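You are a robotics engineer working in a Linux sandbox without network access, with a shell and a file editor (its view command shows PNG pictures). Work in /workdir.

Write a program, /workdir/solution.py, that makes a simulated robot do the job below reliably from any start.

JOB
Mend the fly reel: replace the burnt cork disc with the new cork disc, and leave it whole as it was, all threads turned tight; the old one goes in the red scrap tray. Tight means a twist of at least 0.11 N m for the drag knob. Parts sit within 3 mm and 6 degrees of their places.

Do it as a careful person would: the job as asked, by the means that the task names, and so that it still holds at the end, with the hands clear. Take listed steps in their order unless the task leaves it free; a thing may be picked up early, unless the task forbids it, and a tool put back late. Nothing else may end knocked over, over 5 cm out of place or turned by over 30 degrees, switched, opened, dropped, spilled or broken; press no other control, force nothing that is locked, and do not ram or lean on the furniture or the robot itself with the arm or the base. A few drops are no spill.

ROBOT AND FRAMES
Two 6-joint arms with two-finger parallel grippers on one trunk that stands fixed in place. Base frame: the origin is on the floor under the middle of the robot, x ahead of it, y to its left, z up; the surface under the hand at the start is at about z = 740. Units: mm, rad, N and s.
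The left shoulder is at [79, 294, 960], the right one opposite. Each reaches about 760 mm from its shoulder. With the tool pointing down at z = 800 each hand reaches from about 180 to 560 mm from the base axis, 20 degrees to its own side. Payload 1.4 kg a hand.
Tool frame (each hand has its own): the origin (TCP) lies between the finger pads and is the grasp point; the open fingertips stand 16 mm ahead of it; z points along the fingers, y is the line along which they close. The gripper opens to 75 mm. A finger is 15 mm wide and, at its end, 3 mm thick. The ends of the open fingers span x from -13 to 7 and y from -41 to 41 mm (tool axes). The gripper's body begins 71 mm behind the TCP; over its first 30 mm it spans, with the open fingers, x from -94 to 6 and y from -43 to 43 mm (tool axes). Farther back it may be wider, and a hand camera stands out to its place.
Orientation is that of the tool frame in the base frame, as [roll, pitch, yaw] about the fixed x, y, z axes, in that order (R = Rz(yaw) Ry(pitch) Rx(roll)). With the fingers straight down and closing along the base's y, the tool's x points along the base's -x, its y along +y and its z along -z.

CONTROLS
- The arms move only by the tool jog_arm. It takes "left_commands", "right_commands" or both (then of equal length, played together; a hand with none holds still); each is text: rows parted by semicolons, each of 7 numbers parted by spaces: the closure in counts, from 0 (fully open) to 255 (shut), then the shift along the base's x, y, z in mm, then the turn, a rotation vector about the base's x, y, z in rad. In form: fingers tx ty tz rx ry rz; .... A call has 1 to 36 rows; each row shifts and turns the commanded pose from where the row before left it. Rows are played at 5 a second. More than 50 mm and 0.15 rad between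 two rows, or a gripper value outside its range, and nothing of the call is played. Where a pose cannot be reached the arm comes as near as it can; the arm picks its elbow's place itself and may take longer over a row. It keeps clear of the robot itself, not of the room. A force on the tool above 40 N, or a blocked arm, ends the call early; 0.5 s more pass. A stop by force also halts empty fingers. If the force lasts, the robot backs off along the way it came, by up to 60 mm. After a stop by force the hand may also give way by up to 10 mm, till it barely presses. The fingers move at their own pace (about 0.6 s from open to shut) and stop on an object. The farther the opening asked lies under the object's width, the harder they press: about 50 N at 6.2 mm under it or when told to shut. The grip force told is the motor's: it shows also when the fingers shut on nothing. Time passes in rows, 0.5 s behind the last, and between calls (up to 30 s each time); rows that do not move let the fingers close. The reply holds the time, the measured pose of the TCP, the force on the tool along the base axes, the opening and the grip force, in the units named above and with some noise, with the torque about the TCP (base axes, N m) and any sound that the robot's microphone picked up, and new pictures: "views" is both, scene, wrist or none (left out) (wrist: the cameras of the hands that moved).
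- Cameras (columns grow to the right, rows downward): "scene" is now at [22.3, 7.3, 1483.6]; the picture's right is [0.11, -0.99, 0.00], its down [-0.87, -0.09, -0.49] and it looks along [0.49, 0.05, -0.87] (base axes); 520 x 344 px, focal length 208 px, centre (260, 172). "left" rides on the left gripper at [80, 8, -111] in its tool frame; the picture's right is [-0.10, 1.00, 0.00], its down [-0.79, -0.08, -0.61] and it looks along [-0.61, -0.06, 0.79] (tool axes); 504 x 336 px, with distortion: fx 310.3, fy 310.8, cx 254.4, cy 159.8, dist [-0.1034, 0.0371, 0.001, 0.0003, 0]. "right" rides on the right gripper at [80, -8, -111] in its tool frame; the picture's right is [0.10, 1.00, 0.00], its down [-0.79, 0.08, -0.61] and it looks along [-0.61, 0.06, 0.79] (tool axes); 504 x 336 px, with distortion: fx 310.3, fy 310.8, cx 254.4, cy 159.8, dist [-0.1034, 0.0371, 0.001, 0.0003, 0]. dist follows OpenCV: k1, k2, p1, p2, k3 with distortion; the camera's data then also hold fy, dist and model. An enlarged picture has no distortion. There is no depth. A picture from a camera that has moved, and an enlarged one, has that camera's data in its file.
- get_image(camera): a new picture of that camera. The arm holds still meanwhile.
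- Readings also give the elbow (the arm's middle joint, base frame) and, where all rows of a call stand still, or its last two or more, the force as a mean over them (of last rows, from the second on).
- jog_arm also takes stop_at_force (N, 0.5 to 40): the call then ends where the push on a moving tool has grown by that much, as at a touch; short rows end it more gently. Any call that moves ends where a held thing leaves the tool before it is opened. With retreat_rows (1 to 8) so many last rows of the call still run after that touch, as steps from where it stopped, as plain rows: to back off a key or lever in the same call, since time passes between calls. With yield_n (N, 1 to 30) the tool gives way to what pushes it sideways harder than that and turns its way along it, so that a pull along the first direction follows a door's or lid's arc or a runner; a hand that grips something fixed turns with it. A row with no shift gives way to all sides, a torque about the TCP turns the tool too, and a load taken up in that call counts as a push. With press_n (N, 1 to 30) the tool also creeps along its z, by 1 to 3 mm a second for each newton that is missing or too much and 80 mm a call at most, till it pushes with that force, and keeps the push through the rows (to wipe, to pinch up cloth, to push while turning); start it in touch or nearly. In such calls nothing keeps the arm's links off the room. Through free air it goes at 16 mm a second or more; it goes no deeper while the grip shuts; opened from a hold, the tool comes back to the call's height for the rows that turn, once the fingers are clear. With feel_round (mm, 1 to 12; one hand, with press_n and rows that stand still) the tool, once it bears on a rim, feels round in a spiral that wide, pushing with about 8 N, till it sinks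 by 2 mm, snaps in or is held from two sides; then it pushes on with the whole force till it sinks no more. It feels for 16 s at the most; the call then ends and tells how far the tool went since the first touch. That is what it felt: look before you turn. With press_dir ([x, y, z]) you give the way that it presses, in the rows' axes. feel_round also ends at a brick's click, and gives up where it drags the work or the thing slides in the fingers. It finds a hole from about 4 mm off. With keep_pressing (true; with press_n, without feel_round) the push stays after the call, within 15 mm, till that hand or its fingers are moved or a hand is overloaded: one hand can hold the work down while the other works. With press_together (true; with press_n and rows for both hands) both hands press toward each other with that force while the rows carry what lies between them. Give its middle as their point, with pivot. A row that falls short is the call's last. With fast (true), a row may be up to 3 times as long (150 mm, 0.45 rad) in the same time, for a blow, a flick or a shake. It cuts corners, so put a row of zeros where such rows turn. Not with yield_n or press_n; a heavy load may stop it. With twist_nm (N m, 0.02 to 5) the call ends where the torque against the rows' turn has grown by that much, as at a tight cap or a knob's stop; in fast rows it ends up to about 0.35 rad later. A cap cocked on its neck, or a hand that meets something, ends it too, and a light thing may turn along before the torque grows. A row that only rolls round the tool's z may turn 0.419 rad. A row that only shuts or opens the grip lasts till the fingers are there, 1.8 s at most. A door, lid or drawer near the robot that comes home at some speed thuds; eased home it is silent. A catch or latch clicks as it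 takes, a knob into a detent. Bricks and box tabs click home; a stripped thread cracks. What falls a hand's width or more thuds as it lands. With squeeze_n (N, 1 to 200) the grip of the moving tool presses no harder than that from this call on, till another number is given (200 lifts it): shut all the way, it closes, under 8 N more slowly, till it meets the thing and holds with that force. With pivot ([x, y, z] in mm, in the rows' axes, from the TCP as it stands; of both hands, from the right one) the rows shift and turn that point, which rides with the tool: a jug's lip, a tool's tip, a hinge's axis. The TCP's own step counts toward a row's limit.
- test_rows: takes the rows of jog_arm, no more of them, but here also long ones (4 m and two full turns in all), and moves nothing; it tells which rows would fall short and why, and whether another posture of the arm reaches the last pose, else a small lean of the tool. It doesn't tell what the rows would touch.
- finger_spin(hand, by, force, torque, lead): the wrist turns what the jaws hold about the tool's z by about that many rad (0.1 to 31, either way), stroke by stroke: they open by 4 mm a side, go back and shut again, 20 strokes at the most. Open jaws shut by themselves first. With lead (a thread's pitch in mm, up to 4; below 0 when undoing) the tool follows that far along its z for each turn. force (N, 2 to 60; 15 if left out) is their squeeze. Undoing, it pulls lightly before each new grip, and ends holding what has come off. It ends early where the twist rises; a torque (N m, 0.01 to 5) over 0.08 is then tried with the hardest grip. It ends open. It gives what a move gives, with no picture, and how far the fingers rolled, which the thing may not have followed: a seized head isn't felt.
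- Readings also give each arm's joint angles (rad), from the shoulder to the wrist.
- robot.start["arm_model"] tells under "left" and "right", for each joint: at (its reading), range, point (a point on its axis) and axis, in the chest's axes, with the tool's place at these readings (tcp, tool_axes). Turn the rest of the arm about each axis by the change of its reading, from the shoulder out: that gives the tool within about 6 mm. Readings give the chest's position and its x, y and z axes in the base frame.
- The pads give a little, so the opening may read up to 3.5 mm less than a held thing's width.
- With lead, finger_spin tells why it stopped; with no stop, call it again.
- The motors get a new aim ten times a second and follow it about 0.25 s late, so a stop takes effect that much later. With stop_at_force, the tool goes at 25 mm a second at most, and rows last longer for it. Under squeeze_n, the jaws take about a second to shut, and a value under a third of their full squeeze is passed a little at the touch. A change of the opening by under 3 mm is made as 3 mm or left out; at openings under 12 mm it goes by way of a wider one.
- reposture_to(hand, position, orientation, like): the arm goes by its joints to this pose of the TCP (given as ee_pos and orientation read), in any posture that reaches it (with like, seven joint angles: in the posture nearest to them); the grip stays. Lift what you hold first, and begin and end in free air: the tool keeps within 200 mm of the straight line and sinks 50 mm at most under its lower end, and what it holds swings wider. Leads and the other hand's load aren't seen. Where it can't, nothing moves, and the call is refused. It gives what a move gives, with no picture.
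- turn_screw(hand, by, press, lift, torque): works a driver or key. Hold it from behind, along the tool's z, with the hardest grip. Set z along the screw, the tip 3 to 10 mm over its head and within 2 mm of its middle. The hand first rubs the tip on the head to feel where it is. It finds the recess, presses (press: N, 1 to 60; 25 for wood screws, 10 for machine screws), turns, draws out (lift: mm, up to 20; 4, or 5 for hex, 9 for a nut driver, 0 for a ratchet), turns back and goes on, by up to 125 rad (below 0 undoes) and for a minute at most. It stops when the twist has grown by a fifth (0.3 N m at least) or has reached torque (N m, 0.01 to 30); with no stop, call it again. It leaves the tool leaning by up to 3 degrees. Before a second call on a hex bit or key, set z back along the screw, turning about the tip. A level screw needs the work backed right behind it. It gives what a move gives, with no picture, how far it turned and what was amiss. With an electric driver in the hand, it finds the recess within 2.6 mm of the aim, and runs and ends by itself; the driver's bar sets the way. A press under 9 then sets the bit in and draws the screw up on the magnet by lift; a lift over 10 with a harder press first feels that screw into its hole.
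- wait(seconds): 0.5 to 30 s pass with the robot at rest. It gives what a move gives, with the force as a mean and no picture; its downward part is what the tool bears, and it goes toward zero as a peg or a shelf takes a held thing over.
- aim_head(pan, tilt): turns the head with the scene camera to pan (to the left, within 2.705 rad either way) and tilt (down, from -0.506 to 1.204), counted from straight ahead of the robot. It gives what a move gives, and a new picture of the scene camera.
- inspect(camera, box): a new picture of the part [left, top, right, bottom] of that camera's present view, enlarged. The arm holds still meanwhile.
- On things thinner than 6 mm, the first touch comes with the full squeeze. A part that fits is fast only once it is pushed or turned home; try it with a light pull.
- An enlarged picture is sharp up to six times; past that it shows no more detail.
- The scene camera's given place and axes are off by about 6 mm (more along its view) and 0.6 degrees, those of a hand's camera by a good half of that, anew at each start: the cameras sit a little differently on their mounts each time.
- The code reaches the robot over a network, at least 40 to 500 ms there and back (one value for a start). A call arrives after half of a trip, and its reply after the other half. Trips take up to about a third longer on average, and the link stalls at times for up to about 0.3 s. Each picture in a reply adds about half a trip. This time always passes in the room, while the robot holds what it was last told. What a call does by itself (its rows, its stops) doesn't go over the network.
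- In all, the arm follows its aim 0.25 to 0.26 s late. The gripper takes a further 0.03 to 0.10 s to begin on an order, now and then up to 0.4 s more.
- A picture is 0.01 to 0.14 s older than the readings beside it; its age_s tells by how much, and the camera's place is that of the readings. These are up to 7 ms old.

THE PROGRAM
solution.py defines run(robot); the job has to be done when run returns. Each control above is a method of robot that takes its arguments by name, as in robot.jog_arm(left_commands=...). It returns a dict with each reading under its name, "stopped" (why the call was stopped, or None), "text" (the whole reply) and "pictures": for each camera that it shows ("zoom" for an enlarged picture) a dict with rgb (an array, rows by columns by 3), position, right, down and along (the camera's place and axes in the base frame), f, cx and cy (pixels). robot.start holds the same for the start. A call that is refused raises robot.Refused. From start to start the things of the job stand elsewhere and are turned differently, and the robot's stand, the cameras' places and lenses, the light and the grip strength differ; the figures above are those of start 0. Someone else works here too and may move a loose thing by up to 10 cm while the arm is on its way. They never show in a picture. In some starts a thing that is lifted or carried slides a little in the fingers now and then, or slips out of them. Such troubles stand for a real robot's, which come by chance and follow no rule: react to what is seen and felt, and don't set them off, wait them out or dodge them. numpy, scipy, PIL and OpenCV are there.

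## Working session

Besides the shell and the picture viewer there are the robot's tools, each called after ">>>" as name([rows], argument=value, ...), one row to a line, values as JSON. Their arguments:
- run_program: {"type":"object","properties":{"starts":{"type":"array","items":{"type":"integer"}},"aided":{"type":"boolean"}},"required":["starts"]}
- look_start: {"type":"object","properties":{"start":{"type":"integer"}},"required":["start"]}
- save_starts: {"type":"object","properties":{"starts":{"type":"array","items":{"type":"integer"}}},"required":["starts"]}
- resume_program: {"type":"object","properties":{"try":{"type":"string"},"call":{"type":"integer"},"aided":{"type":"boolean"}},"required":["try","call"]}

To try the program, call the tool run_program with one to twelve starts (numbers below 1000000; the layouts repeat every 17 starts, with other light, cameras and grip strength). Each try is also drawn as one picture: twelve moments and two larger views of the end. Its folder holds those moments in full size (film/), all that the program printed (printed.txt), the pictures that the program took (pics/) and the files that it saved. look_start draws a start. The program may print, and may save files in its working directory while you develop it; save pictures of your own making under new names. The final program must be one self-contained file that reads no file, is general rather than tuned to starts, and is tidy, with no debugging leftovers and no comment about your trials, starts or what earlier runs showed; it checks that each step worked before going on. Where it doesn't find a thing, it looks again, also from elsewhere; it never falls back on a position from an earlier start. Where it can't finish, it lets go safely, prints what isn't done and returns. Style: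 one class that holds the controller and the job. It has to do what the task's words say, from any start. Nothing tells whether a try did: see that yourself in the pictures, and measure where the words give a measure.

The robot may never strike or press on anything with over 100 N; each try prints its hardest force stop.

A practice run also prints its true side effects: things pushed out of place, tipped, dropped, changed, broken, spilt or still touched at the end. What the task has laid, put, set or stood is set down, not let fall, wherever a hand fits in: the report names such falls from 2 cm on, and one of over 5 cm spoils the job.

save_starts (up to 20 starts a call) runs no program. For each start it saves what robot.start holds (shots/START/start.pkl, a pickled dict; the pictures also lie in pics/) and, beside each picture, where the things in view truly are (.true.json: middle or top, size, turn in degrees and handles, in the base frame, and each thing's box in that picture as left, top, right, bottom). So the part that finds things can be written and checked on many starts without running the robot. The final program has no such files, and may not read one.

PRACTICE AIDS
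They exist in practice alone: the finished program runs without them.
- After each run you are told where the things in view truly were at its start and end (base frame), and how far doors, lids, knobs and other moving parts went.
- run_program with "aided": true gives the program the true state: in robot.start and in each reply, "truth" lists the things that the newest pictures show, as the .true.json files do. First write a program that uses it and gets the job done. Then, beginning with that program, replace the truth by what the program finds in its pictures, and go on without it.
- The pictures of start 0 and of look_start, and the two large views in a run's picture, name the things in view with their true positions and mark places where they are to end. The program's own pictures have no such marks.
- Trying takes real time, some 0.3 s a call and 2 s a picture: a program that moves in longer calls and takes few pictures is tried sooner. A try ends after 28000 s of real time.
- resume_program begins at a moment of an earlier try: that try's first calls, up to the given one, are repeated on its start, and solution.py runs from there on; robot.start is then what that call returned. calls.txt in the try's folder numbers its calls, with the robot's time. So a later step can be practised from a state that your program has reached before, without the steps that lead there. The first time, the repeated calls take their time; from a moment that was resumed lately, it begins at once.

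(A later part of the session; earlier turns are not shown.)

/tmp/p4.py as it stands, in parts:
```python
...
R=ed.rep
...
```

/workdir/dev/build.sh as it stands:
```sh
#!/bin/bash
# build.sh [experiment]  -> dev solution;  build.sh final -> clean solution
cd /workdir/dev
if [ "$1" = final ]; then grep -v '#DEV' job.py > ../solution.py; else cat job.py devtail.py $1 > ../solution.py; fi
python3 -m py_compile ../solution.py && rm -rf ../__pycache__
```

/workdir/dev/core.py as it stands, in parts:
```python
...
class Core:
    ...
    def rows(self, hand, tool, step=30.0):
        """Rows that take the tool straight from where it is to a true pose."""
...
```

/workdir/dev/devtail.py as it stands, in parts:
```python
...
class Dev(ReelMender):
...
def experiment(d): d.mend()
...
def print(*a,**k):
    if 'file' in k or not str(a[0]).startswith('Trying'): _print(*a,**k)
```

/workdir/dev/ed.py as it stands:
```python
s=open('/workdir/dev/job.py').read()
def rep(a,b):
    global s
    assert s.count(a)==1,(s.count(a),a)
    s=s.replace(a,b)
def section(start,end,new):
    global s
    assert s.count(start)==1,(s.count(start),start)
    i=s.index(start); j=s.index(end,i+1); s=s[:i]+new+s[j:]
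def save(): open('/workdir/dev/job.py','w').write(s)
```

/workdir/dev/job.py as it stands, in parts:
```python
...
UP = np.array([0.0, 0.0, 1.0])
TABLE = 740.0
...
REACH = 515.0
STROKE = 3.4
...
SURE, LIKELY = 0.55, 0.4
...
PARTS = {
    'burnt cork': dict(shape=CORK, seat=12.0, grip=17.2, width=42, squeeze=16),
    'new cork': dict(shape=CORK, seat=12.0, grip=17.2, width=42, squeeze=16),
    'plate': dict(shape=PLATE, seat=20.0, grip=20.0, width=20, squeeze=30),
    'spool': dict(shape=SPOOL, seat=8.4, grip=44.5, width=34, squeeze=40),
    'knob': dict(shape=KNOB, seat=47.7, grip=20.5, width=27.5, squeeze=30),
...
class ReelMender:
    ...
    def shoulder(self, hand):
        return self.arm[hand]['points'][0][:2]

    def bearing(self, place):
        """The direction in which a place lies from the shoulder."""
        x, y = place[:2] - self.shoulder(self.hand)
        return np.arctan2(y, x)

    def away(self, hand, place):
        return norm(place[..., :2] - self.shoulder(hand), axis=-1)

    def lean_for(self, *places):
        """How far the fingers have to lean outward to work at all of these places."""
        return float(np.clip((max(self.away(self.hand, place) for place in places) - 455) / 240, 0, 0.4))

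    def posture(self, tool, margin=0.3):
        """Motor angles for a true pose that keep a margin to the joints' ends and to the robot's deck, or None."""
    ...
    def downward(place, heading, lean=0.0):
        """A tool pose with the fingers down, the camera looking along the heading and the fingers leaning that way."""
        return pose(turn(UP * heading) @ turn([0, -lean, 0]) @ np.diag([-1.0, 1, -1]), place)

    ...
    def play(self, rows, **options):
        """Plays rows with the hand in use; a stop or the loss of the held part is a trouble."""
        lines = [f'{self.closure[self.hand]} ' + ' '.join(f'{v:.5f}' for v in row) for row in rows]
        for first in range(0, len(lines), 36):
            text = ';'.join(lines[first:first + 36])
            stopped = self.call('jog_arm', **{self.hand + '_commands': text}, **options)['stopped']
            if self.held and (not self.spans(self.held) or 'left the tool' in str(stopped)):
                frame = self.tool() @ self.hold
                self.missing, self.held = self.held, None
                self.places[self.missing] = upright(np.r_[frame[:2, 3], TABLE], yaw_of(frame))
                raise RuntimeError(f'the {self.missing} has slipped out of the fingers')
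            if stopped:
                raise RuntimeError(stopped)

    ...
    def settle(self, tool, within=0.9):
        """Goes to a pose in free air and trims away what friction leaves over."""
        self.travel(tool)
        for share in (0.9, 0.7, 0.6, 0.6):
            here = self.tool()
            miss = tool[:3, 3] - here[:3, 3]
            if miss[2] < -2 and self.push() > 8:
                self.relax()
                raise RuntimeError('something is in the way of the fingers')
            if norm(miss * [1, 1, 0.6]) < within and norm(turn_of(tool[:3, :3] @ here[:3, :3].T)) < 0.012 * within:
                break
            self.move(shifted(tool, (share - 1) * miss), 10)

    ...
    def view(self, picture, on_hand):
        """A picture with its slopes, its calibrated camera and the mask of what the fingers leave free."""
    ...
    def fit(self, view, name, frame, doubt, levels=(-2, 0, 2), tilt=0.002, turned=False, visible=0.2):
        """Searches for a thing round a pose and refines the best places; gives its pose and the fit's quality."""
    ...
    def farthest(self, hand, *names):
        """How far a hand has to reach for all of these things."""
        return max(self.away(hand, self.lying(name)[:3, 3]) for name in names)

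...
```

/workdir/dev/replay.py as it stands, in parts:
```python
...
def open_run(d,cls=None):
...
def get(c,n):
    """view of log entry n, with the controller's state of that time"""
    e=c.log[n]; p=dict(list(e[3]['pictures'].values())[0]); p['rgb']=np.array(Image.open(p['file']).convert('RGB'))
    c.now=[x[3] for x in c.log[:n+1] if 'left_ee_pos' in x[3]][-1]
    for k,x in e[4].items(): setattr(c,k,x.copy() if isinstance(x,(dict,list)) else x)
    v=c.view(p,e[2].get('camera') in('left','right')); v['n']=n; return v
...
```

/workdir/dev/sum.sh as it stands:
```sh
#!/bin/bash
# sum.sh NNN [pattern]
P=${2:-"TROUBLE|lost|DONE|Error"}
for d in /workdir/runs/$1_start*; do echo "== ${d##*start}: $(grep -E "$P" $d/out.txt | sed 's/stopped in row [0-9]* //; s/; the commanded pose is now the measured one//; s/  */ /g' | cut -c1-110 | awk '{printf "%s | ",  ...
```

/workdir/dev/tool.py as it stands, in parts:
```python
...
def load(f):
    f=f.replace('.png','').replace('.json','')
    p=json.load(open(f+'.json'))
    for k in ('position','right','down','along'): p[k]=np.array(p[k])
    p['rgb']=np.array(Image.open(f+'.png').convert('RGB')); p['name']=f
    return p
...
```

>>> run_program(starts=[113,118,119,120,121,122,123,124], aided=true)

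```text
start 113: the program ran to its end; ended at 1036 s after 544 calls; force stops 0; side effects: none; picture: runs/031_start113/film.png
truly, at the start (base frame, mm): reel frame middle [343.0, -14.0, 769.0], turned -115.0 degrees; new cork disc middle [355.0, 232.0, 760.0], turned -92.0 degrees; reel spool middle [338.0, -11.0, 771.0], turned -115.0 degrees; drag knob middle [338.0, -11.0, 797.0], turned -115.0 degrees; red scrap tray top [453.0, -364.0, 744.0], turned 59.0 degrees; reel service board middle [415.0, 187.0, 750.0], turned -92.0 degrees; scrap tray middle [453.0, -364.0, 751.0], turned -121.0 degrees; leaflet middle [671.0, -43.0, 873.0], turned -83.0 degrees
truly, at the end (base frame, mm): reel frame middle [349.0, -16.0, 769.0], turned -110.0 degrees; new cork disc middle [344.0, -14.0, 756.0], turned -68.0 degrees; ratchet plate middle [344.0, -14.0, 766.0], turned -111.0 degrees; reel spool middle [344.0, -13.0, 771.0], turned -110.0 degrees; drag knob middle [343.0, -14.0, 803.0], turned -95.0 degrees; burnt cork disc middle [453.0, -367.0, 748.0], turned 76.0 degrees; red scrap tray top [453.0, -364.0, 744.0], turned 59.0 degrees; scrap tray middle [453.0, -364.0, 751.0], turned -121.0 degrees; reel service board middle [415.0, 187.0, 750.0], turned -92.0 degrees

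start 118: the program ran to its end; ended at 1361 s after 592 calls; force stops 0; side effects: none; picture: runs/031_start118/film.png
truly, at the start (base frame, mm): reel frame middle [480.0, 82.0, 769.0], turned -85.0 degrees; new cork disc middle [387.0, 427.0, 760.0], turned -106.0 degrees; reel spool middle [474.0, 82.0, 771.0], turned -85.0 degrees; drag knob middle [474.0, 82.0, 797.0], turned -85.0 degrees; red scrap tray top [509.0, -133.0, 744.0], turned 91.0 degrees; scrap tray middle [509.0, -133.0, 751.0], turned -89.0 degrees; reel service board middle [435.0, 369.0, 750.0], turned -106.0 degrees
truly, at the end (base frame, mm): reel frame middle [476.0, 82.0, 769.0], turned -84.0 degrees; new cork disc middle [470.0, 81.0, 756.0], turned -163.0 degrees; ratchet plate middle [470.0, 81.0, 766.0], turned -73.0 degrees; reel spool middle [470.0, 81.0, 771.0], turned -84.0 degrees; drag knob middle [470.0, 81.0, 803.0], turned -75.0 degrees; burnt cork disc middle [509.0, -133.0, 748.0], turned -108.0 degrees; red scrap tray top [508.0, -133.0, 744.0], turned 91.0 degrees; reel service board middle [435.0, 369.0, 750.0], turned -106.0 degrees

start 119: the program ran to its end; ended at 1181 s after 670 calls; force stops 0; side effects: reel spool on the floor; picture: runs/031_start119/film.png
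truly, at the start (base frame, mm): reel frame middle [383.0, 2.0, 769.0], turned -111.0 degrees; new cork disc middle [434.0, 373.0, 760.0], turned -114.0 degrees; reel spool middle [378.0, 4.0, 771.0], turned -111.0 degrees; drag knob middle [378.0, 4.0, 797.0], turned -111.0 degrees; red scrap tray top [498.0, -157.0, 744.0], turned 96.0 degrees; scrap tray middle [498.0, -157.0, 751.0], turned -84.0 degrees; reel service board middle [474.0, 309.0, 750.0], turned -114.0 degrees; leaflet middle [713.0, 116.0, 873.0], turned -90.0 degrees
truly, at the end (base frame, mm): reel frame middle [380.0, 0.0, 769.0], turned -109.0 degrees; new cork disc middle [434.0, 373.0, 760.0], turned -114.0 degrees; ratchet plate middle [375.0, 2.0, 766.0], turned -108.0 degrees; reel spool middle [-5.0, -1554.0, 46.0], turned 56.0 degrees; drag knob middle [318.0, -108.0, 749.0], turned -102.0 degrees; burnt cork disc middle [375.0, 2.0, 756.0], turned -108.0 degrees; red scrap tray top [498.0, -157.0, 744.0], turned 96.0 degrees; reel service board middle [474.0, 309.0, 750.0], turned -114.0 degrees
Stopped because the spool is not to be seen. Not done: take off the spool; take off the plate; lay the burnt cork in the tray; put on the new cork; put on the plate; put on the spool; put on the knob; tighten the knob.

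start 120: the program ran to its end; ended at 607 s after 326 calls; force stops 0; side effects: reel burnt was dropped, not set down; picture: runs/031_start120/film.png
truly, at the start (base frame, mm): reel frame middle [327.0, 176.0, 769.0], turned -128.0 degrees; new cork disc middle [363.0, 416.0, 760.0], turned -84.0 degrees; reel spool middle [323.0, 180.0, 771.0], turned -128.0 degrees; drag knob middle [323.0, 180.0, 797.0], turned -128.0 degrees; red scrap tray top [418.0, -146.0, 744.0], turned 107.0 degrees; reel service board middle [429.0, 381.0, 750.0], turned -84.0 degrees; scrap tray middle [418.0, -146.0, 751.0], turned -73.0 degrees; leaflet middle [667.0, 137.0, 873.0], turned -88.0 degrees
truly, at the end (base frame, mm): reel frame middle [324.0, 182.0, 769.0], turned -127.0 degrees; new cork disc middle [363.0, 416.0, 760.0], turned -84.0 degrees; ratchet plate middle [403.0, 66.0, 746.0], turned -127.0 degrees; reel spool middle [421.0, 217.0, 762.0], turned -125.0 degrees; drag knob middle [322.0, 55.0, 749.0], turned -118.0 degrees; burnt cork disc middle [300.0, 146.0, 748.0], turned -127.0 degrees; red scrap tray top [418.0, -146.0, 744.0], turned 107.0 degrees; reel service board middle [429.0, 381.0, 750.0], turned -84.0 degrees
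Stopped because the right hand does not reach [296. 138. 742.]. Not done: lay the burnt cork in the tray; put on the new cork; put on the plate; put on the spool; put on the knob; tighten the knob.

start 121: the program ran to its end; ended at 1690 s after 1056 calls; force stops 0; side effects: none; picture: runs/031_start121/film.png
truly, at the start (base frame, mm): reel frame middle [319.0, 22.0, 769.0], turned -101.0 degrees; new cork disc middle [274.0, 244.0, 760.0], turned -59.0 degrees; reel spool middle [314.0, 23.0, 771.0], turned -101.0 degrees; drag knob middle [314.0, 23.0, 797.0], turned -101.0 degrees; red scrap tray top [405.0, -223.0, 744.0], turned 77.0 degrees; reel service board middle [349.0, 240.0, 750.0], turned -59.0 degrees; scrap tray middle [405.0, -223.0, 751.0], turned -103.0 degrees; leaflet middle [593.0, 2.0, 873.0], turned -89.0 degrees
truly, at the end (base frame, mm): reel frame middle [438.0, 59.0, 769.0], turned -99.0 degrees; new cork disc middle [432.0, 60.0, 758.0], turned -65.0 degrees; ratchet plate middle [451.0, 91.0, 750.0], turned -88.0 degrees; reel spool middle [303.0, -98.0, 762.0], turned -111.0 degrees; drag knob middle [390.0, 114.0, 749.0], turned -92.0 degrees; burnt cork disc middle [405.0, -226.0, 748.0], turned -80.0 degrees; red scrap tray top [406.0, -226.0, 744.0], turned 77.0 degrees; reel service board middle [349.0, 240.0, 750.0], turned -59.0 degrees; scrap tray middle [406.0, -226.0, 751.0], turned -103.0 degrees
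Stopped because the plate is not to be seen. Not done: put on the plate; put on the spool; put on the knob; tighten the knob.

start 122: the program ran to its end; ended at 1345 s after 661 calls; force stops 0; side effects: none; picture: runs/031_start122/film.png
truly, at the start (base frame, mm): reel frame middle [331.0, -2.0, 769.0], turned -62.0 degrees; new cork disc middle [348.0, 362.0, 760.0], turned -104.0 degrees; reel spool middle [325.0, -4.0, 771.0], turned -62.0 degrees; drag knob middle [325.0, -4.0, 797.0], turned -62.0 degrees; red scrap tray top [464.0, -193.0, 744.0], turned 116.0 degrees; reel service board middle [399.0, 306.0, 750.0], turned -104.0 degrees; scrap tray middle [464.0, -193.0, 751.0], turned -64.0 degrees; leaflet middle [670.0, 26.0, 873.0], turned -95.0 degrees
truly, at the end (base frame, mm): reel frame middle [301.0, 3.0, 769.0], turned -105.0 degrees; new cork disc middle [295.0, 4.0, 756.0], turned -142.0 degrees; ratchet plate middle [295.0, 4.0, 766.0], turned -105.0 degrees; reel spool middle [296.0, 4.0, 771.0], turned -104.0 degrees; drag knob middle [295.0, 4.0, 803.0], turned -42.0 degrees; burnt cork disc middle [466.0, -194.0, 748.0], turned 84.0 degrees; red scrap tray top [464.0, -194.0, 744.0], turned 116.0 degrees; reel service board middle [398.0, 306.0, 750.0], turned -104.0 degrees

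start 123: the program ran to its end; ended at 1056 s after 567 calls; force stops 0; side effects: none; picture: runs/031_start123/film.png
truly, at the start (base frame, mm): reel frame middle [349.0, 56.0, 769.0], turned -122.0 degrees; new cork disc middle [354.0, 342.0, 760.0], turned -102.0 degrees; reel spool middle [344.0, 60.0, 771.0], turned -122.0 degrees; drag knob middle [344.0, 60.0, 797.0], turned -122.0 degrees; red scrap tray top [416.0, -191.0, 744.0], turned 117.0 degrees; reel service board middle [406.0, 288.0, 750.0], turned -102.0 degrees; scrap tray middle [416.0, -191.0, 751.0], turned -63.0 degrees; leaflet middle [662.0, 95.0, 873.0], turned -96.0 degrees
truly, at the end (base frame, mm): reel frame middle [345.0, 55.0, 769.0], turned -118.0 degrees; new cork disc middle [340.0, 58.0, 756.0], turned -118.0 degrees; ratchet plate middle [340.0, 58.0, 766.0], turned -117.0 degrees; reel spool middle [340.0, 58.0, 771.0], turned -118.0 degrees; drag knob middle [340.0, 58.0, 803.0], turned -118.0 degrees; burnt cork disc middle [413.0, -194.0, 748.0], turned 45.0 degrees; red scrap tray top [416.0, -191.0, 744.0], turned 117.0 degrees; reel service board middle [406.0, 288.0, 750.0], turned -102.0 degrees; scrap tray middle [416.0, -191.0, 751.0], turned -63.0 degrees

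start 124: the program ran to its end; ended at 998 s after 619 calls; force stops 0; side effects: none; picture: runs/031_start124/film.png
truly, at the start (base frame, mm): reel frame middle [450.0, -130.0, 769.0], turned -60.0 degrees; new cork disc middle [386.0, 196.0, 760.0], turned -93.0 degrees; reel spool middle [445.0, -133.0, 771.0], turned -60.0 degrees; drag knob middle [445.0, -133.0, 797.0], turned -60.0 degrees; red scrap tray top [446.0, -297.0, 744.0], turned 87.0 degrees; scrap tray middle [446.0, -297.0, 751.0], turned -93.0 degrees; reel service board middle [445.0, 151.0, 750.0], turned -93.0 degrees; leaflet middle [706.0, 48.0, 873.0], turned -94.0 degrees
truly, at the end (base frame, mm): reel frame middle [452.0, -131.0, 769.0], turned -58.0 degrees; new cork disc middle [386.0, 196.0, 760.0], turned -93.0 degrees; ratchet plate middle [418.0, -218.0, 746.0], turned 48.0 degrees; reel spool middle [369.0, -114.0, 764.0], turned -60.0 degrees; drag knob middle [335.0, -187.0, 749.0], turned -49.0 degrees; burnt cork disc middle [447.0, -134.0, 756.0], turned -58.0 degrees; red scrap tray top [446.0, -297.0, 744.0], turned 87.0 degrees; scrap tray middle [446.0, -297.0, 751.0], turned -93.0 degrees
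Stopped because the fingers have missed the plate. Not done: take off the plate; lay the burnt cork in the tray; put on the new cork; put on the plate; put on the spool; put on the knob; tighten the knob.
```

```bash
cd /workdir && dev/sum.sh 031 "DROP|DONE|TROUBLE|LEANING|Error" | sed 's/TROUBLE RuntimeError//g; s/has slipped out of the fingers/slip/g; s/something is in the way of the fingers/INWAY/g; s/LEANING \([a-z ]*[0-9.]*\) [^|]*|/LEAN \1 |/g' | cut -c1-760
```

```text
== 113: 260 DROP spool r 66 z 781.0 tilt 29 | 261 ('the spool slip') | 279 LEAN spool 0.73 | 315 DROP plate r 38 z 750.0 tilt 0 | 316 ('the plate slip') | 337 DROP burnt cork r 53 z 745.0 tilt 176 | 338 ('the burnt cork slip') | 399 DROP new cork r 28 z 748.0 tilt 0 | 400 ('the new cork slip') | 542 DONE | 
== 118: 251 DROP spool r 54 z 777.0 tilt 21 | 252 ('the spool slip') | 270 LEAN spool 0.72 | 310 DROP plate r 28 z 750.0 tilt 0 | 311 ('the plate slip') | 332 DROP burnt cork r 28 z 752.0 tilt 12 | 333 ('the burnt cork slip') | 411 DROP new cork r 40 z 760.0 tilt 0 | 412 ('the new cork slip') | 431 LEAN new cork 0.77 | 590 DONE | 
== 119: 262 DROP spool r 46 z 46.0 tilt 90 | 263 ('the spool slip') | 281 LEAN spool 0.49 | 326 ('the spool is not to be seen') | 344 LEAN spool 0.45 | 389 ('the spool is not to be seen') | 407 LEAN spool 0.52 | 414 ('the fingers have missed the spool') | 434 LEAN spool 0.48 | 479 ('the spool is not to be seen') | 497 LEAN spool 0.48 | 542 ('the spool is not to be seen') | 560 LEAN spool 0.48 | 605 ('the spool is not to be seen') | 623 LEAN spool 0.48 | 668 ('the spool is not to be seen') | 
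== 120: 243 DROP spool r 93 z 762.0 tilt 0 | 244 ('the spool slip') | 290 DROP burnt cork r 45 z 748.0 tilt 0 | 291 ('the burnt cork slip') | 300 ('the right hand does not reach [294. 139. 742.]') | 304 ('the right hand does not reach [294. 139. 743.]') | 308 ('the right hand does not reach [295. 139. 743.]') | 312 ('the right hand does not reach [296. 138. 743.]') | 316 ('the right hand does not reach [296. 138. 743.]') | 320 ('the right hand does not reach [296. 138. 743.]') | 324 ('the right hand does not reach [296. 138. 742.]') | 
== 121: 242 DROP spool r 9 z 786.0 tilt 30 | 243 ('the spool slip') | 263 LEAN spool 0.79 | 303 DROP plate r 52 z 780.0 tilt 0 | 304 ('the plate slip') | 333 DROP burnt cork r 56 z 744.0 tilt 180 | 334 ('the burnt cork slip') | 388 DROP new cork r 59 z 747.0 tilt 7 | 389 ('the new cork slip') | 412 ('INWAY') | 543 ('the reel is not to be seen') | 655 ('the plate is not to be seen') | 712 ('the plate is not to be seen') | 769 ('the plate is not to be seen') | 826 ('the plate is not to be seen') | 883 ('the plate is not to be seen') | 940 ('the plate is not to be seen') | 997 ('the plate is not to be seen') | 1054 ('the plate is not to be seen') | 
== 122: 245 DROP spool r 50 z 781.0 tilt 29 | 246 ('the spool slip') | 264 LEAN spool 0.65 | 327 DROP burnt cork r 23 z 747.0 tilt 171 | 328 ('the burnt cork slip') | 382 DROP new cork r 27 z 763.0 tilt 125 | 383 ('the new cork slip') | 390 ('the reel is no longer where it was') | 395 ('the new cork is not on the spindle') | 418 LEAN new cork 0.82 | 429 ('the fingers have missed the new cork') | 505 ('the new cork does not slide down the spindle') | 659 DONE | 
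== 123: 251 DROP spool r 56 z 781.0 tilt 30 | 252 ('the spool slip') | 270 LEAN spool 0.61 | 334 DROP burnt cork r 15 z 748.0 tilt 180 | 335 ('the burnt cork slip') | 392 DROP new cork r 60 z 744.0 tilt 0 | 393 ('the new cork slip') | 411 ('INWAY') | 565 DONE | 
== 124: 251 DROP spool r 82 z 764.0 tilt 3 | 252 ('the spool slip') | 277 DROP plate r 55 z 746.0 tilt 180 | 278 ('the plate slip') | 296 LEAN plate 0.46 | 341 ('the plate is not to be seen') | 359 LEAN plate 0.5 | 404 ('the plate is not to be seen') | 424 LEAN plate 0.68 | 430 ('the fingers have missed the plate') | 452 LEAN plate 0.61 | 459 ('the fingers have missed the plate') | 480 LEAN plate 0.51 | 517 ('the plate is not to be seen') | 535 LEAN plate 0.45 | 590 ('the plate is not to be seen') | 608 LEAN plate 0.7 | 615 ('the fingers have missed the plate') | 
```

```bash
cd /workdir/dev && cat > /tmp/t6.py <<'EOF'
from replay import *
import glob
for run in ['031_120','030_117','031_113','031_118','031_122','031_123']:
    c=open_run(run.replace('_','_start')); st=c.log[200][4]; c.offsets=st['offsets']; c.shift=st['shift']
    for h in c.hands:
        c.hand=h; sh=c.shoulder(h); out=[]
        for b in (0,1.0):
          for d in (455,480,500,515):
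            p=np.r_[sh+d*np.array([np.cos(b),-np.sign(sh[1])*np.sin(b)]),TABLE]; lean=c.lean_for(p)
            a=[c.posture(c.downward(p+UP*z,c.bearing(p),lean),0.0) for z in (15,118)]
            out.append('/'.join('  - ' if x is None else f'{x[2]:.2f}' for x in a))
        print(run,h[0],' '.join(out))
EOF
PYTHONPATH=.:$PYTHONPATH python3 /tmp/t6.py; awk '$1>=388 && $1<=560' ../runs/031_start121/out.txt | grep -v "down [0-9]" | cut -c1-135 | grep -E "TROUBLE|truth|PUT|PICK|BLOCK|rise|see reel|LAY" | head -44
```

```text
031_120 l 0.85/0.57 0.85/0.55 0.85/0.56 0.85/0.57 1.02/0.82 1.02/0.81 1.02/0.81 1.03/0.82
031_120 r 0.88/0.60 0.88/0.59 0.89/0.59 0.89/0.60 0.81/0.46 0.81/0.43 0.81/0.44 0.82/0.45
030_117 l 0.73/  -  0.73/  -  0.73/  -  0.74/  -  0.76/  -  0.75/  -  0.76/  -  0.76/0.25
030_117 r 1.06/0.86 1.06/0.86 1.07/0.86 1.07/0.86 1.07/0.88 1.07/0.87 1.08/0.87 1.08/0.88
031_113 l 1.06/0.86 1.06/0.86 1.06/0.86 1.07/0.86 1.02/0.82 1.02/0.81 1.03/0.81 1.03/0.81
031_113 r 0.87/0.62 0.87/0.61 0.87/0.61 0.88/0.62 0.98/0.78 0.98/0.77 0.98/0.77 0.99/0.78
031_118 l 1.05/0.84 1.05/0.83 1.05/0.84 1.05/0.84 0.98/0.75 0.98/0.74 0.98/0.75 0.98/0.75
031_118 r 0.94/0.70 0.94/0.69 0.94/0.69 0.94/0.70 1.02/0.81 1.02/0.80 1.02/0.81 1.03/0.81
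031_122 l 0.93/0.69 0.93/0.68 0.93/0.68 0.94/0.68 0.94/0.71 0.94/0.70 0.95/0.70 0.95/0.71
031_122 r 0.93/0.70 0.93/0.69 0.93/0.69 0.93/0.70 1.01/0.81 1.01/0.80 1.01/0.80 1.01/0.81
031_123 l 1.22/1.05 1.22/1.05 1.23/1.05 1.23/1.05 1.18/1.01 1.18/1.00 1.18/1.00 1.19/1.00
031_123 r 1.16/0.98 1.16/0.97 1.16/0.97 1.17/0.98 0.99/0.77 0.99/0.76 0.99/0.76 1.00/0.76
389 TROUBLE RuntimeError('the new cork has slipped out of the fingers')
392    truth [('new cork disc', [306.0, 80.0, 747.0], -83.0, 7)]
394 PICK new cork left
412 TROUBLE RuntimeError('something is in the way of the fingers')
415 PICK new cork left
432    truth [('reel frame', [316.0, 11.0, 769.0], -99.0, 0), ('new cork disc', [304.0, 77.0, 813.0], -88.0, 7)]
433 PUT ON new cork
435   see reel 0.83 [317.2   17.76 741.11] [0.02 0.02] -99.6 in tool [ -0.67 -10.37  88.73]
437   see reel 0.72 [317.19  17.38 741.11] [-0.01  0.01] -99.3 in tool [ 0.5  -1.69 86.19]
453   see reel 0.68 [316.79  18.38 741.25] [ 0.03 -0.02] -99.3 in tool [-3.41  0.89 47.94]
453    rise of new cork 3.25 0.57
453    truth [('reel frame', [316.0, 11.0, 769.0], -99.0, 0), ('new cork disc', [310.0, 12.0, 759.0], -72.0, 7)]
453 PICK new cork left
456   see reel 0.78 [317.48  17.97 741.03] [0.01 0.01] -99.1 in tool [-0.83  0.79 93.47]
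459   see reel 0.71 [317.26  18.08 741.06] [-0.01 -0.05] -99.2 in tool [-0.27 -0.12 51.34]
464   see reel 0.67 [316.61  18.09 741.18] [-0.   -0.01] -99.4 in tool [ 0.65 -0.52 32.48]
468    truth [('reel frame', [314.0, 15.0, 769.0], -98.0, 0), ('new cork disc', [310.0, 13.0, 811.0], -64.0, 5)]
469 PUT ON new cork
471   see reel 0.78 [314.96  21.36 741.08] [0.02 0.01] -97.9 in tool [ 4.01  0.56 90.82]
473   see reel 0.77 [315.81  21.46 741.07] [-0.02  0.01] -97.6 in tool [ 0.53  0.52 87.49]
488   see reel 0.69 [315.25  22.67 741.29] [-0.01 -0.05] -97.8 in tool [-2.07 -0.57 48.62]
488    rise of new cork 3.46 0.59
488    truth [('reel frame', [314.0, 15.0, 769.0], -98.0, 0), ('new cork disc', [308.0, 16.0, 759.0], -64.0, 8)]
488 PICK new cork left
491   see reel 0.77 [315.66  22.59 740.94] [0.03 0.02] -97.6 in tool [-1.08 -0.59 92.04]
494   see reel 0.7 [315.49  22.55 740.93] [-0.01 -0.03] -97.6 in tool [-0.75 -0.51 51.99]
497   see reel 0.71 [315.21  22.57 741.1 ] [-0.03 -0.01] -97.8 in tool [ 1.03 -0.22 32.48]
501    truth [('reel frame', [315.0, 15.0, 817.0], -103.0, 5), ('new cork disc', [309.0, 16.0, 811.0], -63.0, 7)]
502 PUT ON new cork
504   see reel 0.33 [309.98  -1.57 742.19] [0.01 0.  ] -104.1 in tool [-13.21 -20.4   86.12]
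506   see reel 0.33 [311.45 -85.18 745.05] [-0.   -0.01] -9.0 in tool [-101.   -170.9   145.74]
508   see reel 0.4 [281.94 -12.7  735.75] [ 0. -0.] 9.3 in tool [-57.56  32.37 156.79]
510   see reel 0.45 [303.45 -85.53 734.65] [-0.  0.] -98.4 in tool [-212.17  -79.07  154.58]
512   see reel 0.3 [435.13  -1.58 740.62] [0.   0.01] -94.3 in tool [-78.67  72.34 148.29]
533   see reel 0.37 [277.45 363.71 765.66] [ 0.   -0.01] -0.5 in tool [-22.59  19.7  144.71]
535   see reel 0.36 [398.5  362.54 764.54] [ 0. -0.] -5.4 in tool [-21.87  19.46 143.86]
537   see reel 0.48 [451.56 177.78 734.74] [0.   0.01] 45.5 in tool [-62.65  33.47 174.4 ]
539   see reel 0.4 [326.25 164.15 739.75] [0.01 0.  ] 28.1 in tool [-58.48  31.68 169.94]
541   see reel 0.38 [311.94 -24.87 750.96] [-0.   -0.01] 0.9 in tool [-49.97  29.29 159.37]
543   see reel 0.27 [322.88 -85.83 744.79] [-0.01  0.01] 43.5 in tool [-27.04 -99.66 163.87]
543 TROUBLE RuntimeError('the reel is not to be seen')
543 LAY new cork [445.  60. 740.]
555    truth [('new cork disc', [434.0, 55.0, 758.0], -64.0, 8)]
555 PICK new cork left
```

```bash
cd /workdir/dev && nproc && cat > /tmp/t7.py <<'EOF'
from replay import *
import multiprocessing as mp
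KEY={'knob':'drag knob','spool':'reel spool','plate':'ratchet plate','burnt cork':'burnt cork disc','new cork':'new cork disc'}
def one(d):
    c=open_run(d); out=[]
    for n,name,G,q in c.fits:
        if not name.startswith('held'): continue
        name=name[5:]; v=get(c,n)
        t=[t for t in c.log[n][3].get('truth') or [] if t['name']==KEY[name]]
        F,m=c.fit(v,name,v['tool']@c.hold,6,(-9,-6,-3,0,2),tilt=0.15)
        out.append((os.path.basename(d)[:3]+'_'+d.split('start')[1],n,name,round(q,2),round(m,2),round(np.degrees(np.arccos(G[2,2])),1),round(np.degrees(np.arccos(F[2,2])),1),t[0]['tilt'] if t else None))
    return out
if __name__=='__main__':
    D=sorted(glob.glob('/workdir/runs/026_*')+glob.glob('/workdir/runs/030_*')+glob.glob('/workdir/runs/031_*'))
    with mp.Pool(2) as p: R=sum(p.map(one,D,1),[])
    pickle.dump(R,open('/tmp/R.pkl','wb'))
    for nm in PARTS:
        r=[x for x in R if x[2]==nm and x[0][:3]=='026']
        print(nm,len(r),'q',np.percentile([x[3] for x in r],[0,10,50]),'gain',np.percentile([x[4]-x[3] for x in r],[50,90,100]),'free tilt',np.percentile([x[6] for x in r],[50,90,100]))
    for x in R:
        if x[4]-x[3]>0.1 or (x[7] is not None and 4<x[7]<176 and x[5]<3): print(*x)
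EOF
PYTHONPATH=.:$PYTHONPATH timeout 560 python3 /tmp/t7.py 2>&1 | head -70
```

```text
2
burnt cork 30 q [0.73 0.81 0.92] gain [0.02 0.06 0.13] free tilt [1.1  1.62 1.8 ]
new cork 26 q [0.79 0.84 0.93] gain [0.01 0.09 0.13] free tilt [0.9 1.9 3.2]
plate 48 q [0.59 0.67 0.72] gain [0.03 0.08 0.17] free tilt [0.85 1.8  6.8 ]
spool 48 q [0.78 0.82 0.89] gain [0.   0.01 0.02] free tilt [0.4  0.83 1.2 ]
knob 58 q [0.8  0.84 0.9 ] gain [0.02 0.07 0.11] free tilt [1.65 2.66 3.5 ]
026_102 364 plate 0.71 0.82 0.4 1.2 1
026_103 273 plate 0.7 0.81 0.4 1.7 0
026_103 275 plate 0.68 0.85 0.6 0.8 1
026_103 363 new cork 0.84 0.95 0.1 3.2 2
026_103 392 plate 0.76 0.87 0.2 1.4 0
026_104 222 knob 0.82 0.93 0.1 2.4 0
026_97 305 burnt cork 0.81 0.94 0.2 1.8 1
026_99 310 new cork 0.83 0.94 0.3 2.5 2
026_99 316 new cork 0.85 0.98 0.3 2.2 2
030_109 279 spool 0.55 0.71 2.3 3.6 4
030_109 305 plate 0.55 0.72 0.1 3.0 1
030_109 437 new cork 0.47 0.85 0.1 15.2 13
030_109 442 new cork 0.44 0.93 0.0 13.0 13
030_109 477 plate 0.53 0.68 0.3 1.6 0
030_109 484 plate 0.54 0.68 0.2 2.9 0
030_112 379 burnt cork 0.57 0.93 0.3 9.3 9
030_112 384 burnt cork 0.53 0.92 0.2 9.2 9
030_112 487 new cork 0.49 0.92 0.4 14.7 14
030_112 493 new cork 0.45 0.62 0.1 9.2 14
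030_112 526 plate 0.62 0.77 0.2 2.2 0
030_112 531 plate 0.55 0.68 0.3 2.9 0
030_113 360 spool 0.43 0.55 0.8 2.4 2
030_113 442 burnt cork 0.46 0.86 0.3 13.0 14
030_113 447 burnt cork 0.41 0.95 0.4 13.3 15
030_117 271 spool 0.41 0.53 1.6 1.4 1
030_117 361 burnt cork 0.71 0.96 0.9 3.2 175
030_117 388 burnt cork 0.79 0.9 0.2 1.4 179
030_117 444 new cork 0.47 0.88 0.0 12.3 13
030_117 449 new cork 0.44 0.92 0.1 12.3 13
030_117 461 new cork 0.36 0.93 0.4 13.3 12
030_117 468 new cork 0.45 0.98 0.2 13.2 12
030_117 474 new cork 0.4 0.94 0.2 13.1 12
030_118 450 burnt cork 0.47 0.93 0.2 13.6 12
030_118 452 burnt cork 0.48 0.99 0.1 12.4 12
030_118 542 new cork 0.41 0.53 0.0 8.9 12
030_119 465 new cork 0.57 0.97 0.3 8.2 8
030_119 470 new cork 0.6 0.98 0.4 7.8 8
031_118 306 plate 0.6 0.71 0.3 2.0 0
031_118 328 burnt cork 0.83 0.95 0.3 1.2 1
031_118 351 burnt cork 0.46 0.97 0.1 13.5 12
031_118 353 burnt cork 0.47 0.98 0.5 12.7 12
031_120 261 plate 0.65 0.78 0.1 2.2 0
031_120 263 plate 0.59 0.72 0.8 1.3 1
031_120 286 burnt cork 0.79 0.9 0.1 1.5 1
031_121 329 burnt cork 0.48 0.79 0.1 6.1 7
031_121 433 new cork 0.55 0.99 0.2 8.2 7
031_121 438 new cork 0.63 0.94 0.2 7.1 7
031_121 469 new cork 0.67 0.95 0.4 4.9 5
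031_121 474 new cork 0.68 0.96 0.1 4.4 5
031_121 502 new cork 0.56 0.9 0.1 6.8 7
031_121 545 new cork 0.55 0.91 0.1 6.8 7
031_121 572 new cork 0.57 0.97 0.2 7.0 7
031_121 583 new cork 0.59 0.98 0.3 7.2 7
031_122 350 burnt cork 0.56 0.83 0.2 9.2 171
031_122 355 burnt cork 0.58 0.89 0.5 8.4 171
031_122 378 new cork 0.74 0.89 0.2 2.8 1
031_122 459 new cork 0.49 0.96 0.4 12.4 168
031_122 464 new cork 0.53 0.95 0.1 12.1 169
031_122 475 new cork 0.48 0.93 0.3 12.2 169
031_122 483 new cork 0.48 0.98 1.0 10.3 171
031_122 492 new cork 0.59 0.95 0.6 11.4 170
031_122 497 new cork 0.5 0.94 0.3 10.7 170
031_122 505 new cork 0.49 0.95 0.5 9.9 171
031_122 508 new cork 0.62 0.94 0.2 10.5 170
031_123 479 plate 0.53 0.69 0.4 2.8 0
```

```bash
cd /workdir && cat > /tmp/p6.py <<'EOF'
import ed
R=ed.rep
ed.section('''    def lean_for(self, *places):''','''    def posture(''','''    def reaches(self, place, roll, lean, heights, margin):
        """Tells if the arm gets over a place at these heights, with the hand turned so far from the bearing."""
        tools = [self.downward(np.r_[place[:2], TABLE + z], self.bearing(place) + roll, lean) for z in heights]
        return all(self.posture(tool, margin) is not None for tool in tools)

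    def lean_for(self, *places):
        """How far the fingers have to lean outward to work at all of these places with the elbow well bent."""
        far = max(places, key=lambda place: self.away(self.hand, place))
        for lean in np.arange(0, 0.4, 0.02):
            if self.away(self.hand, far) < 400 or self.reaches(far, 0, lean, [HIGHEST], 0.75):
                return lean
        return 0.4

''')
R('''            tools = [self.downward(np.r_[place[:2], TABLE + z], out + roll, self.lean) for z in (15, 118)]
            if all(self.posture(tool, 0.5) is not None for tool in tools):
''','''            if self.reaches(place, roll, self.lean, (15, HIGHEST), 0.5):
''')
R('''        return STROKE if self.lean < 0.18 else STROKE / 3
''','''        for stroke in np.linspace(STROKE, STROKE / 4, 7):
            if all(self.reaches(self.home[:3, 3], side * stroke / 2, self.lean, (65, 95), 0.5) for side in (-1, 1)):
                break
        return stroke
''')
R('''# the deck that the arms stand on, the farthest place worked at from a shoulder and the wrist's longest stroke.
''','''# the deck that the arms stand on, how far from a shoulder and how high a hand works, and the wrist's longest stroke.
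''')
R('''REACH = 515.0
''','''REACH, HIGHEST = 515.0, 118.0
''')
R('''        found, quality = self.fit(view, self.held, view['tool'] @ self.hold, 6, (-9, -6, -3, 0, 2), tilt=0.004)
''','''        guess, slides = view['tool'] @ self.hold, (-9, -6, -3, 0, 2)
        found, quality = self.fit(view, self.held, guess, 6, slides, tilt=0.004)
        if quality < SURE + 0.15:
            tilted, merit = self.fit(view, self.held, guess, 6, slides, tilt=0.15)
            if merit > quality + 0.2:
                found, quality = tilted, merit
''')
R('''        """Measures how the held part sits in the fingers, and tells if it sits straight."""
''','''        """Measures how the held part sits in the fingers, and tells if it is seen to sit well."""
''')
ed.save()
EOF
cd dev && cp job.py job_v7.py && PYTHONPATH=.:$PYTHONPATH python3 /tmp/p6.py && cat > /tmp/t8.py <<'EOF'
from replay import *
import time
cals=[]; reels=set()
for d in sorted(glob.glob('/workdir/runs/0[23][0-9]_*')):
    if not os.path.exists(d+'/log.pkl'): continue
    log,_=pickle.load(open(d+'/log.pkl','rb'))
    if len(log)<150: continue
    st=log[140][4]; cals.append((os.path.basename(d),st['offsets'],st['shift'],st['places']['reel'][:3,3]))
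c=open_run('031_start120'); rows=[]; t0=time.time()
for nm,o,s,reel in cals:
    c.offsets,c.shift=o,s
    for h in c.hands:
        c.hand=h; sh=c.shoulder(h)
        for d in (420,470,515):
            p=np.r_[sh+d*np.array([np.cos(.5),-np.sign(sh[1])*np.sin(.5)]),TABLE]; lean=c.lean_for(p); old=np.clip((d-455)/240,0,.4)
            stroke=max([s for s in np.linspace(STROKE,STROKE/4,7) if all(c.reaches(p,k*s/2,lean,(65,95),.5) for k in (-1,1))],default=0)
            rows.append((d,lean,stroke,c.reaches(p,0,old,(15,118),.5),c.reaches(p,0,lean,(15,118),.5),c.reaches(p,0.9,lean,(15,118),.5)))
R=np.array(rows,float); print(len(cals),time.time()-t0)
for d in (420,470,515):
    r=R[R[:,0]==d]; print(d,'lean',np.percentile(r[:,1],[0,50,90,100]),'stroke',np.percentile(r[:,2],[0,5,20,50]),'ok old/new/roll.9',r[:,3:].mean(0))
EOF
PYTHONPATH=.:$PYTHONPATH timeout 560 python3 /tmp/t8.py
```

```text
90 27.557775497436523
420 lean [0. 0. 0. 0.] stroke [3.4 3.4 3.4 3.4] ok old/new/roll.9 [1. 1. 1.]
470 lean [0.   0.08 0.12 0.16] stroke [3.4 3.4 3.4 3.4] ok old/new/roll.9 [0.92 1.   1.  ]
515 lean [0.14 0.26 0.3  0.34] stroke [1.7  2.12 2.55 2.98] ok old/new/roll.9 [0.93 1.   0.98]
```

```bash
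cd /workdir && cat > dev/e18.py <<'EOF'
class Far(Dev):
    """works at the reel with the farther hand where it is within REACH"""
    def nearest(s,*names):
        far=max(s.hands,key=lambda h:s.farthest(h,'reel'))
        return far if 'reel' in names and s.farthest(far,*names)<=REACH else Dev.nearest(s,*names)
    def start_turning(s):
        k=Dev.start_turning(s); s.p('STROKE',s.hand,round(s.farthest(s.hand,'reel')),round(s.lean,2),round(k,2)); return k
def run(robot):
    d=Far(robot)
    try: experiment(d)
    except Exception as e: traceback.print_exc(file=d.out); print(repr(e)[:90])
    finally: d.save(); d.out.flush()
EOF
dev/build.sh e18.py
```

```text
(no output)
```

>>> run_program(starts=[109,115,116,117,118,126,132,134], aided=true)

```text
start 109: the program ran to its end; ended at 1662 s after 742 calls; force stops 0; side effects: none; picture: runs/032_start109/film.png
truly, at the start (base frame, mm): reel frame middle [438.0, -51.0, 769.0], turned -82.0 degrees; new cork disc middle [406.0, 234.0, 760.0], turned -70.0 degrees; reel spool middle [432.0, -52.0, 771.0], turned -82.0 degrees; drag knob middle [432.0, -52.0, 797.0], turned -82.0 degrees; red scrap tray top [458.0, -217.0, 744.0], turned 98.0 degrees; scrap tray middle [458.0, -217.0, 751.0], turned -82.0 degrees; reel service board middle [479.0, 216.0, 750.0], turned -70.0 degrees
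truly, at the end (base frame, mm): reel frame middle [395.0, -20.0, 769.0], turned 41.0 degrees; new cork disc middle [398.0, -24.0, 756.0], turned -125.0 degrees; reel spool middle [399.0, -24.0, 771.0], turned 41.0 degrees; drag knob middle [399.0, -24.0, 797.0], turned 3.0 degrees; burnt cork disc middle [456.0, -221.0, 748.0], turned 34.0 degrees; red scrap tray top [459.0, -221.0, 744.0], turned 98.0 degrees; scrap tray middle [459.0, -221.0, 751.0], turned -82.0 degrees; reel service board middle [479.0, 216.0, 750.0], turned -70.0 degrees

start 115: the program ran to its end; ended at 752 s after 335 calls; force stops 0; side effects: none; picture: runs/032_start115/film.png
truly, at the start (base frame, mm): reel frame middle [417.0, -59.0, 769.0], turned -101.0 degrees; new cork disc middle [408.0, 263.0, 760.0], turned -90.0 degrees; reel spool middle [412.0, -58.0, 771.0], turned -101.0 degrees; drag knob middle [412.0, -58.0, 797.0], turned -101.0 degrees; red scrap tray top [506.0, -217.0, 744.0], turned 110.0 degrees; scrap tray middle [506.0, -217.0, 751.0], turned -70.0 degrees; reel service board middle [469.0, 221.0, 750.0], turned -90.0 degrees; leaflet middle [707.0, -62.0, 873.0], turned -88.0 degrees
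truly, at the end (base frame, mm): reel frame middle [423.0, -31.0, 769.0], turned -121.0 degrees; new cork disc middle [408.0, 263.0, 760.0], turned -90.0 degrees; reel spool middle [418.0, -28.0, 771.0], turned -153.0 degrees; drag knob middle [594.0, 25.0, 754.0], turned 1.0 degrees; red scrap tray top [506.0, -217.0, 744.0], turned 110.0 degrees; reel service board middle [469.0, 221.0, 750.0], turned -90.0 degrees
Stopped because the knob is not to be seen on the spindle. Not done: take off the knob; take off the spool; take off the plate; lay the burnt cork in the tray; put on the new cork; put on the plate; put on the spool; put on the knob; tighten the knob.

start 116: the program ran to its end; ended at 1312 s after 696 calls; force stops 0; side effects: none; picture: runs/032_start116/film.png
truly, at the start (base frame, mm): reel frame middle [353.0, -81.0, 769.0], turned -43.0 degrees; new cork disc middle [347.0, 258.0, 760.0], turned -76.0 degrees; reel spool middle [349.0, -86.0, 771.0], turned -43.0 degrees; drag knob middle [349.0, -86.0, 797.0], turned -43.0 degrees; red scrap tray top [465.0, -281.0, 744.0], turned 88.0 degrees; scrap tray middle [465.0, -281.0, 751.0], turned -92.0 degrees; reel service board middle [418.0, 232.0, 750.0], turned -76.0 degrees; leaflet middle [666.0, -29.0, 873.0], turned -96.0 degrees
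truly, at the end (base frame, mm): reel frame middle [359.0, -48.0, 769.0], turned -49.0 degrees; new cork disc middle [354.0, -53.0, 756.0], turned -148.0 degrees; reel spool middle [355.0, -53.0, 771.0], turned -50.0 degrees; drag knob middle [354.0, -52.0, 797.0], turned 75.0 degrees; burnt cork disc middle [465.0, -284.0, 748.0], turned -68.0 degrees; red scrap tray top [465.0, -282.0, 744.0], turned 88.0 degrees; scrap tray middle [465.0, -282.0, 751.0], turned -92.0 degrees; reel service board middle [418.0, 232.0, 750.0], turned -76.0 degrees

start 117: the program ran to its end; ended at 1619 s after 776 calls; force stops 0; side effects: none; picture: runs/032_start117/film.png
truly, at the start (base frame, mm): reel frame middle [347.0, -108.0, 769.0], turned -97.0 degrees; new cork disc middle [399.0, 263.0, 760.0], turned -90.0 degrees; reel spool middle [341.0, -108.0, 771.0], turned -97.0 degrees; drag knob middle [341.0, -108.0, 797.0], turned -97.0 degrees; red scrap tray top [495.0, -320.0, 744.0], turned 54.0 degrees; scrap tray middle [495.0, -320.0, 751.0], turned -126.0 degrees; reel service board middle [461.0, 221.0, 750.0], turned -90.0 degrees
truly, at the end (base frame, mm): reel frame middle [315.0, -96.0, 769.0], turned -113.0 degrees; new cork disc middle [309.0, -93.0, 756.0], turned -162.0 degrees; reel spool middle [309.0, -93.0, 771.0], turned -114.0 degrees; drag knob middle [309.0, -94.0, 797.0], turned -126.0 degrees; burnt cork disc middle [495.0, -326.0, 748.0], turned -139.0 degrees; red scrap tray top [495.0, -324.0, 744.0], turned 54.0 degrees; scrap tray middle [495.0, -324.0, 751.0], turned -126.0 degrees; reel service board middle [461.0, 221.0, 750.0], turned -90.0 degrees

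start 118: the program ran to its end; ended at 1592 s after 661 calls; force stops 0; side effects: none; picture: runs/032_start118/film.png
truly, at the start (base frame, mm): reel frame middle [480.0, 82.0, 769.0], turned -85.0 degrees; new cork disc middle [387.0, 427.0, 760.0], turned -106.0 degrees; reel spool middle [474.0, 82.0, 771.0], turned -85.0 degrees; drag knob middle [474.0, 82.0, 797.0], turned -85.0 degrees; red scrap tray top [509.0, -133.0, 744.0], turned 91.0 degrees; scrap tray middle [509.0, -133.0, 751.0], turned -89.0 degrees; reel service board middle [435.0, 369.0, 750.0], turned -106.0 degrees
truly, at the end (base frame, mm): reel frame middle [478.0, 87.0, 769.0], turned -96.0 degrees; new cork disc middle [472.0, 87.0, 756.0], turned -169.0 degrees; reel spool middle [472.0, 87.0, 771.0], turned -96.0 degrees; drag knob middle [472.0, 87.0, 797.0], turned -127.0 degrees; burnt cork disc middle [511.0, -136.0, 748.0], turned -102.0 degrees; red scrap tray top [510.0, -137.0, 744.0], turned 91.0 degrees; reel service board middle [435.0, 369.0, 750.0], turned -106.0 degrees

start 126: the program ran to its end; ended at 1381 s after 668 calls; force stops 0; side effects: none; picture: runs/032_start126/film.png
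truly, at the start (base frame, mm): reel frame middle [438.0, -51.0, 769.0], turned -82.0 degrees; new cork disc middle [406.0, 234.0, 760.0], turned -70.0 degrees; reel spool middle [432.0, -52.0, 771.0], turned -82.0 degrees; drag knob middle [432.0, -52.0, 797.0], turned -82.0 degrees; red scrap tray top [458.0, -217.0, 744.0], turned 98.0 degrees; scrap tray middle [458.0, -217.0, 751.0], turned -82.0 degrees; reel service board middle [479.0, 216.0, 750.0], turned -70.0 degrees; leaflet middle [719.0, -53.0, 873.0], turned -90.0 degrees
truly, at the end (base frame, mm): reel frame middle [435.0, -57.0, 769.0], turned -88.0 degrees; new cork disc middle [429.0, -57.0, 756.0], turned -92.0 degrees; reel spool middle [430.0, -57.0, 771.0], turned -88.0 degrees; drag knob middle [429.0, -57.0, 797.0], turned -124.0 degrees; burnt cork disc middle [458.0, -220.0, 748.0], turned -98.0 degrees; red scrap tray top [458.0, -217.0, 744.0], turned 98.0 degrees; scrap tray middle [458.0, -217.0, 751.0], turned -82.0 degrees; reel service board middle [479.0, 216.0, 750.0], turned -69.0 degrees

start 132: the program ran to its end; ended at 429 s after 227 calls; force stops 1, the hardest at 40 N; side effects: none; picture: runs/032_start132/film.png
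truly, at the start (base frame, mm): reel frame middle [417.0, -59.0, 769.0], turned -101.0 degrees; new cork disc middle [408.0, 263.0, 760.0], turned -90.0 degrees; reel spool middle [412.0, -58.0, 771.0], turned -101.0 degrees; drag knob middle [412.0, -58.0, 797.0], turned -101.0 degrees; red scrap tray top [506.0, -217.0, 744.0], turned 110.0 degrees; reel service board middle [470.0, 220.0, 750.0], turned -90.0 degrees; scrap tray middle [506.0, -217.0, 751.0], turned -70.0 degrees; leaflet middle [707.0, -62.0, 873.0], turned -88.0 degrees
truly, at the end (base frame, mm): reel frame middle [418.0, -42.0, 769.0], turned -115.0 degrees; new cork disc middle [408.0, 263.0, 760.0], turned -90.0 degrees; reel spool middle [413.0, -40.0, 771.0], turned -156.0 degrees; drag knob middle [412.0, -40.0, 800.0], turned 68.0 degrees; red scrap tray top [506.0, -217.0, 744.0], turned 110.0 degrees; scrap tray middle [506.0, -217.0, 751.0], turned -70.0 degrees; reel service board middle [470.0, 220.0, 750.0], turned -90.0 degrees; leaflet middle [707.0, -62.0, 873.0], turned -88.0 degrees
Stopped because the left hand does not reach [417. -47. 834.]. Not done: take off the knob; take off the spool; take off the plate; lay the burnt cork in the tray; put on the new cork; put on the plate; put on the spool; put on the knob; tighten the knob.
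The hand is not clear because the left hand does not reach [417. -47. 834.].

start 134: the program ran to its end; ended at 1396 s after 714 calls; force stops 0; side effects: none; picture: runs/032_start134/film.png
truly, at the start (base frame, mm): reel frame middle [347.0, -108.0, 769.0], turned -97.0 degrees; new cork disc middle [399.0, 263.0, 760.0], turned -90.0 degrees; reel spool middle [341.0, -108.0, 771.0], turned -97.0 degrees; drag knob middle [341.0, -108.0, 797.0], turned -97.0 degrees; red scrap tray top [495.0, -320.0, 744.0], turned 54.0 degrees; scrap tray middle [495.0, -320.0, 751.0], turned -126.0 degrees; reel service board middle [461.0, 221.0, 750.0], turned -90.0 degrees
truly, at the end (base frame, mm): reel frame middle [308.0, -98.0, 769.0], turned -129.0 degrees; new cork disc middle [303.0, -94.0, 756.0], turned -157.0 degrees; reel spool middle [304.0, -94.0, 771.0], turned -129.0 degrees; drag knob middle [304.0, -94.0, 797.0], turned -7.0 degrees; burnt cork disc middle [496.0, -322.0, 748.0], turned -155.0 degrees; red scrap tray top [495.0, -320.0, 744.0], turned 54.0 degrees; scrap tray middle [495.0, -320.0, 751.0], turned -126.0 degrees; reel service board middle [461.0, 221.0, 750.0], turned -90.0 degrees
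```

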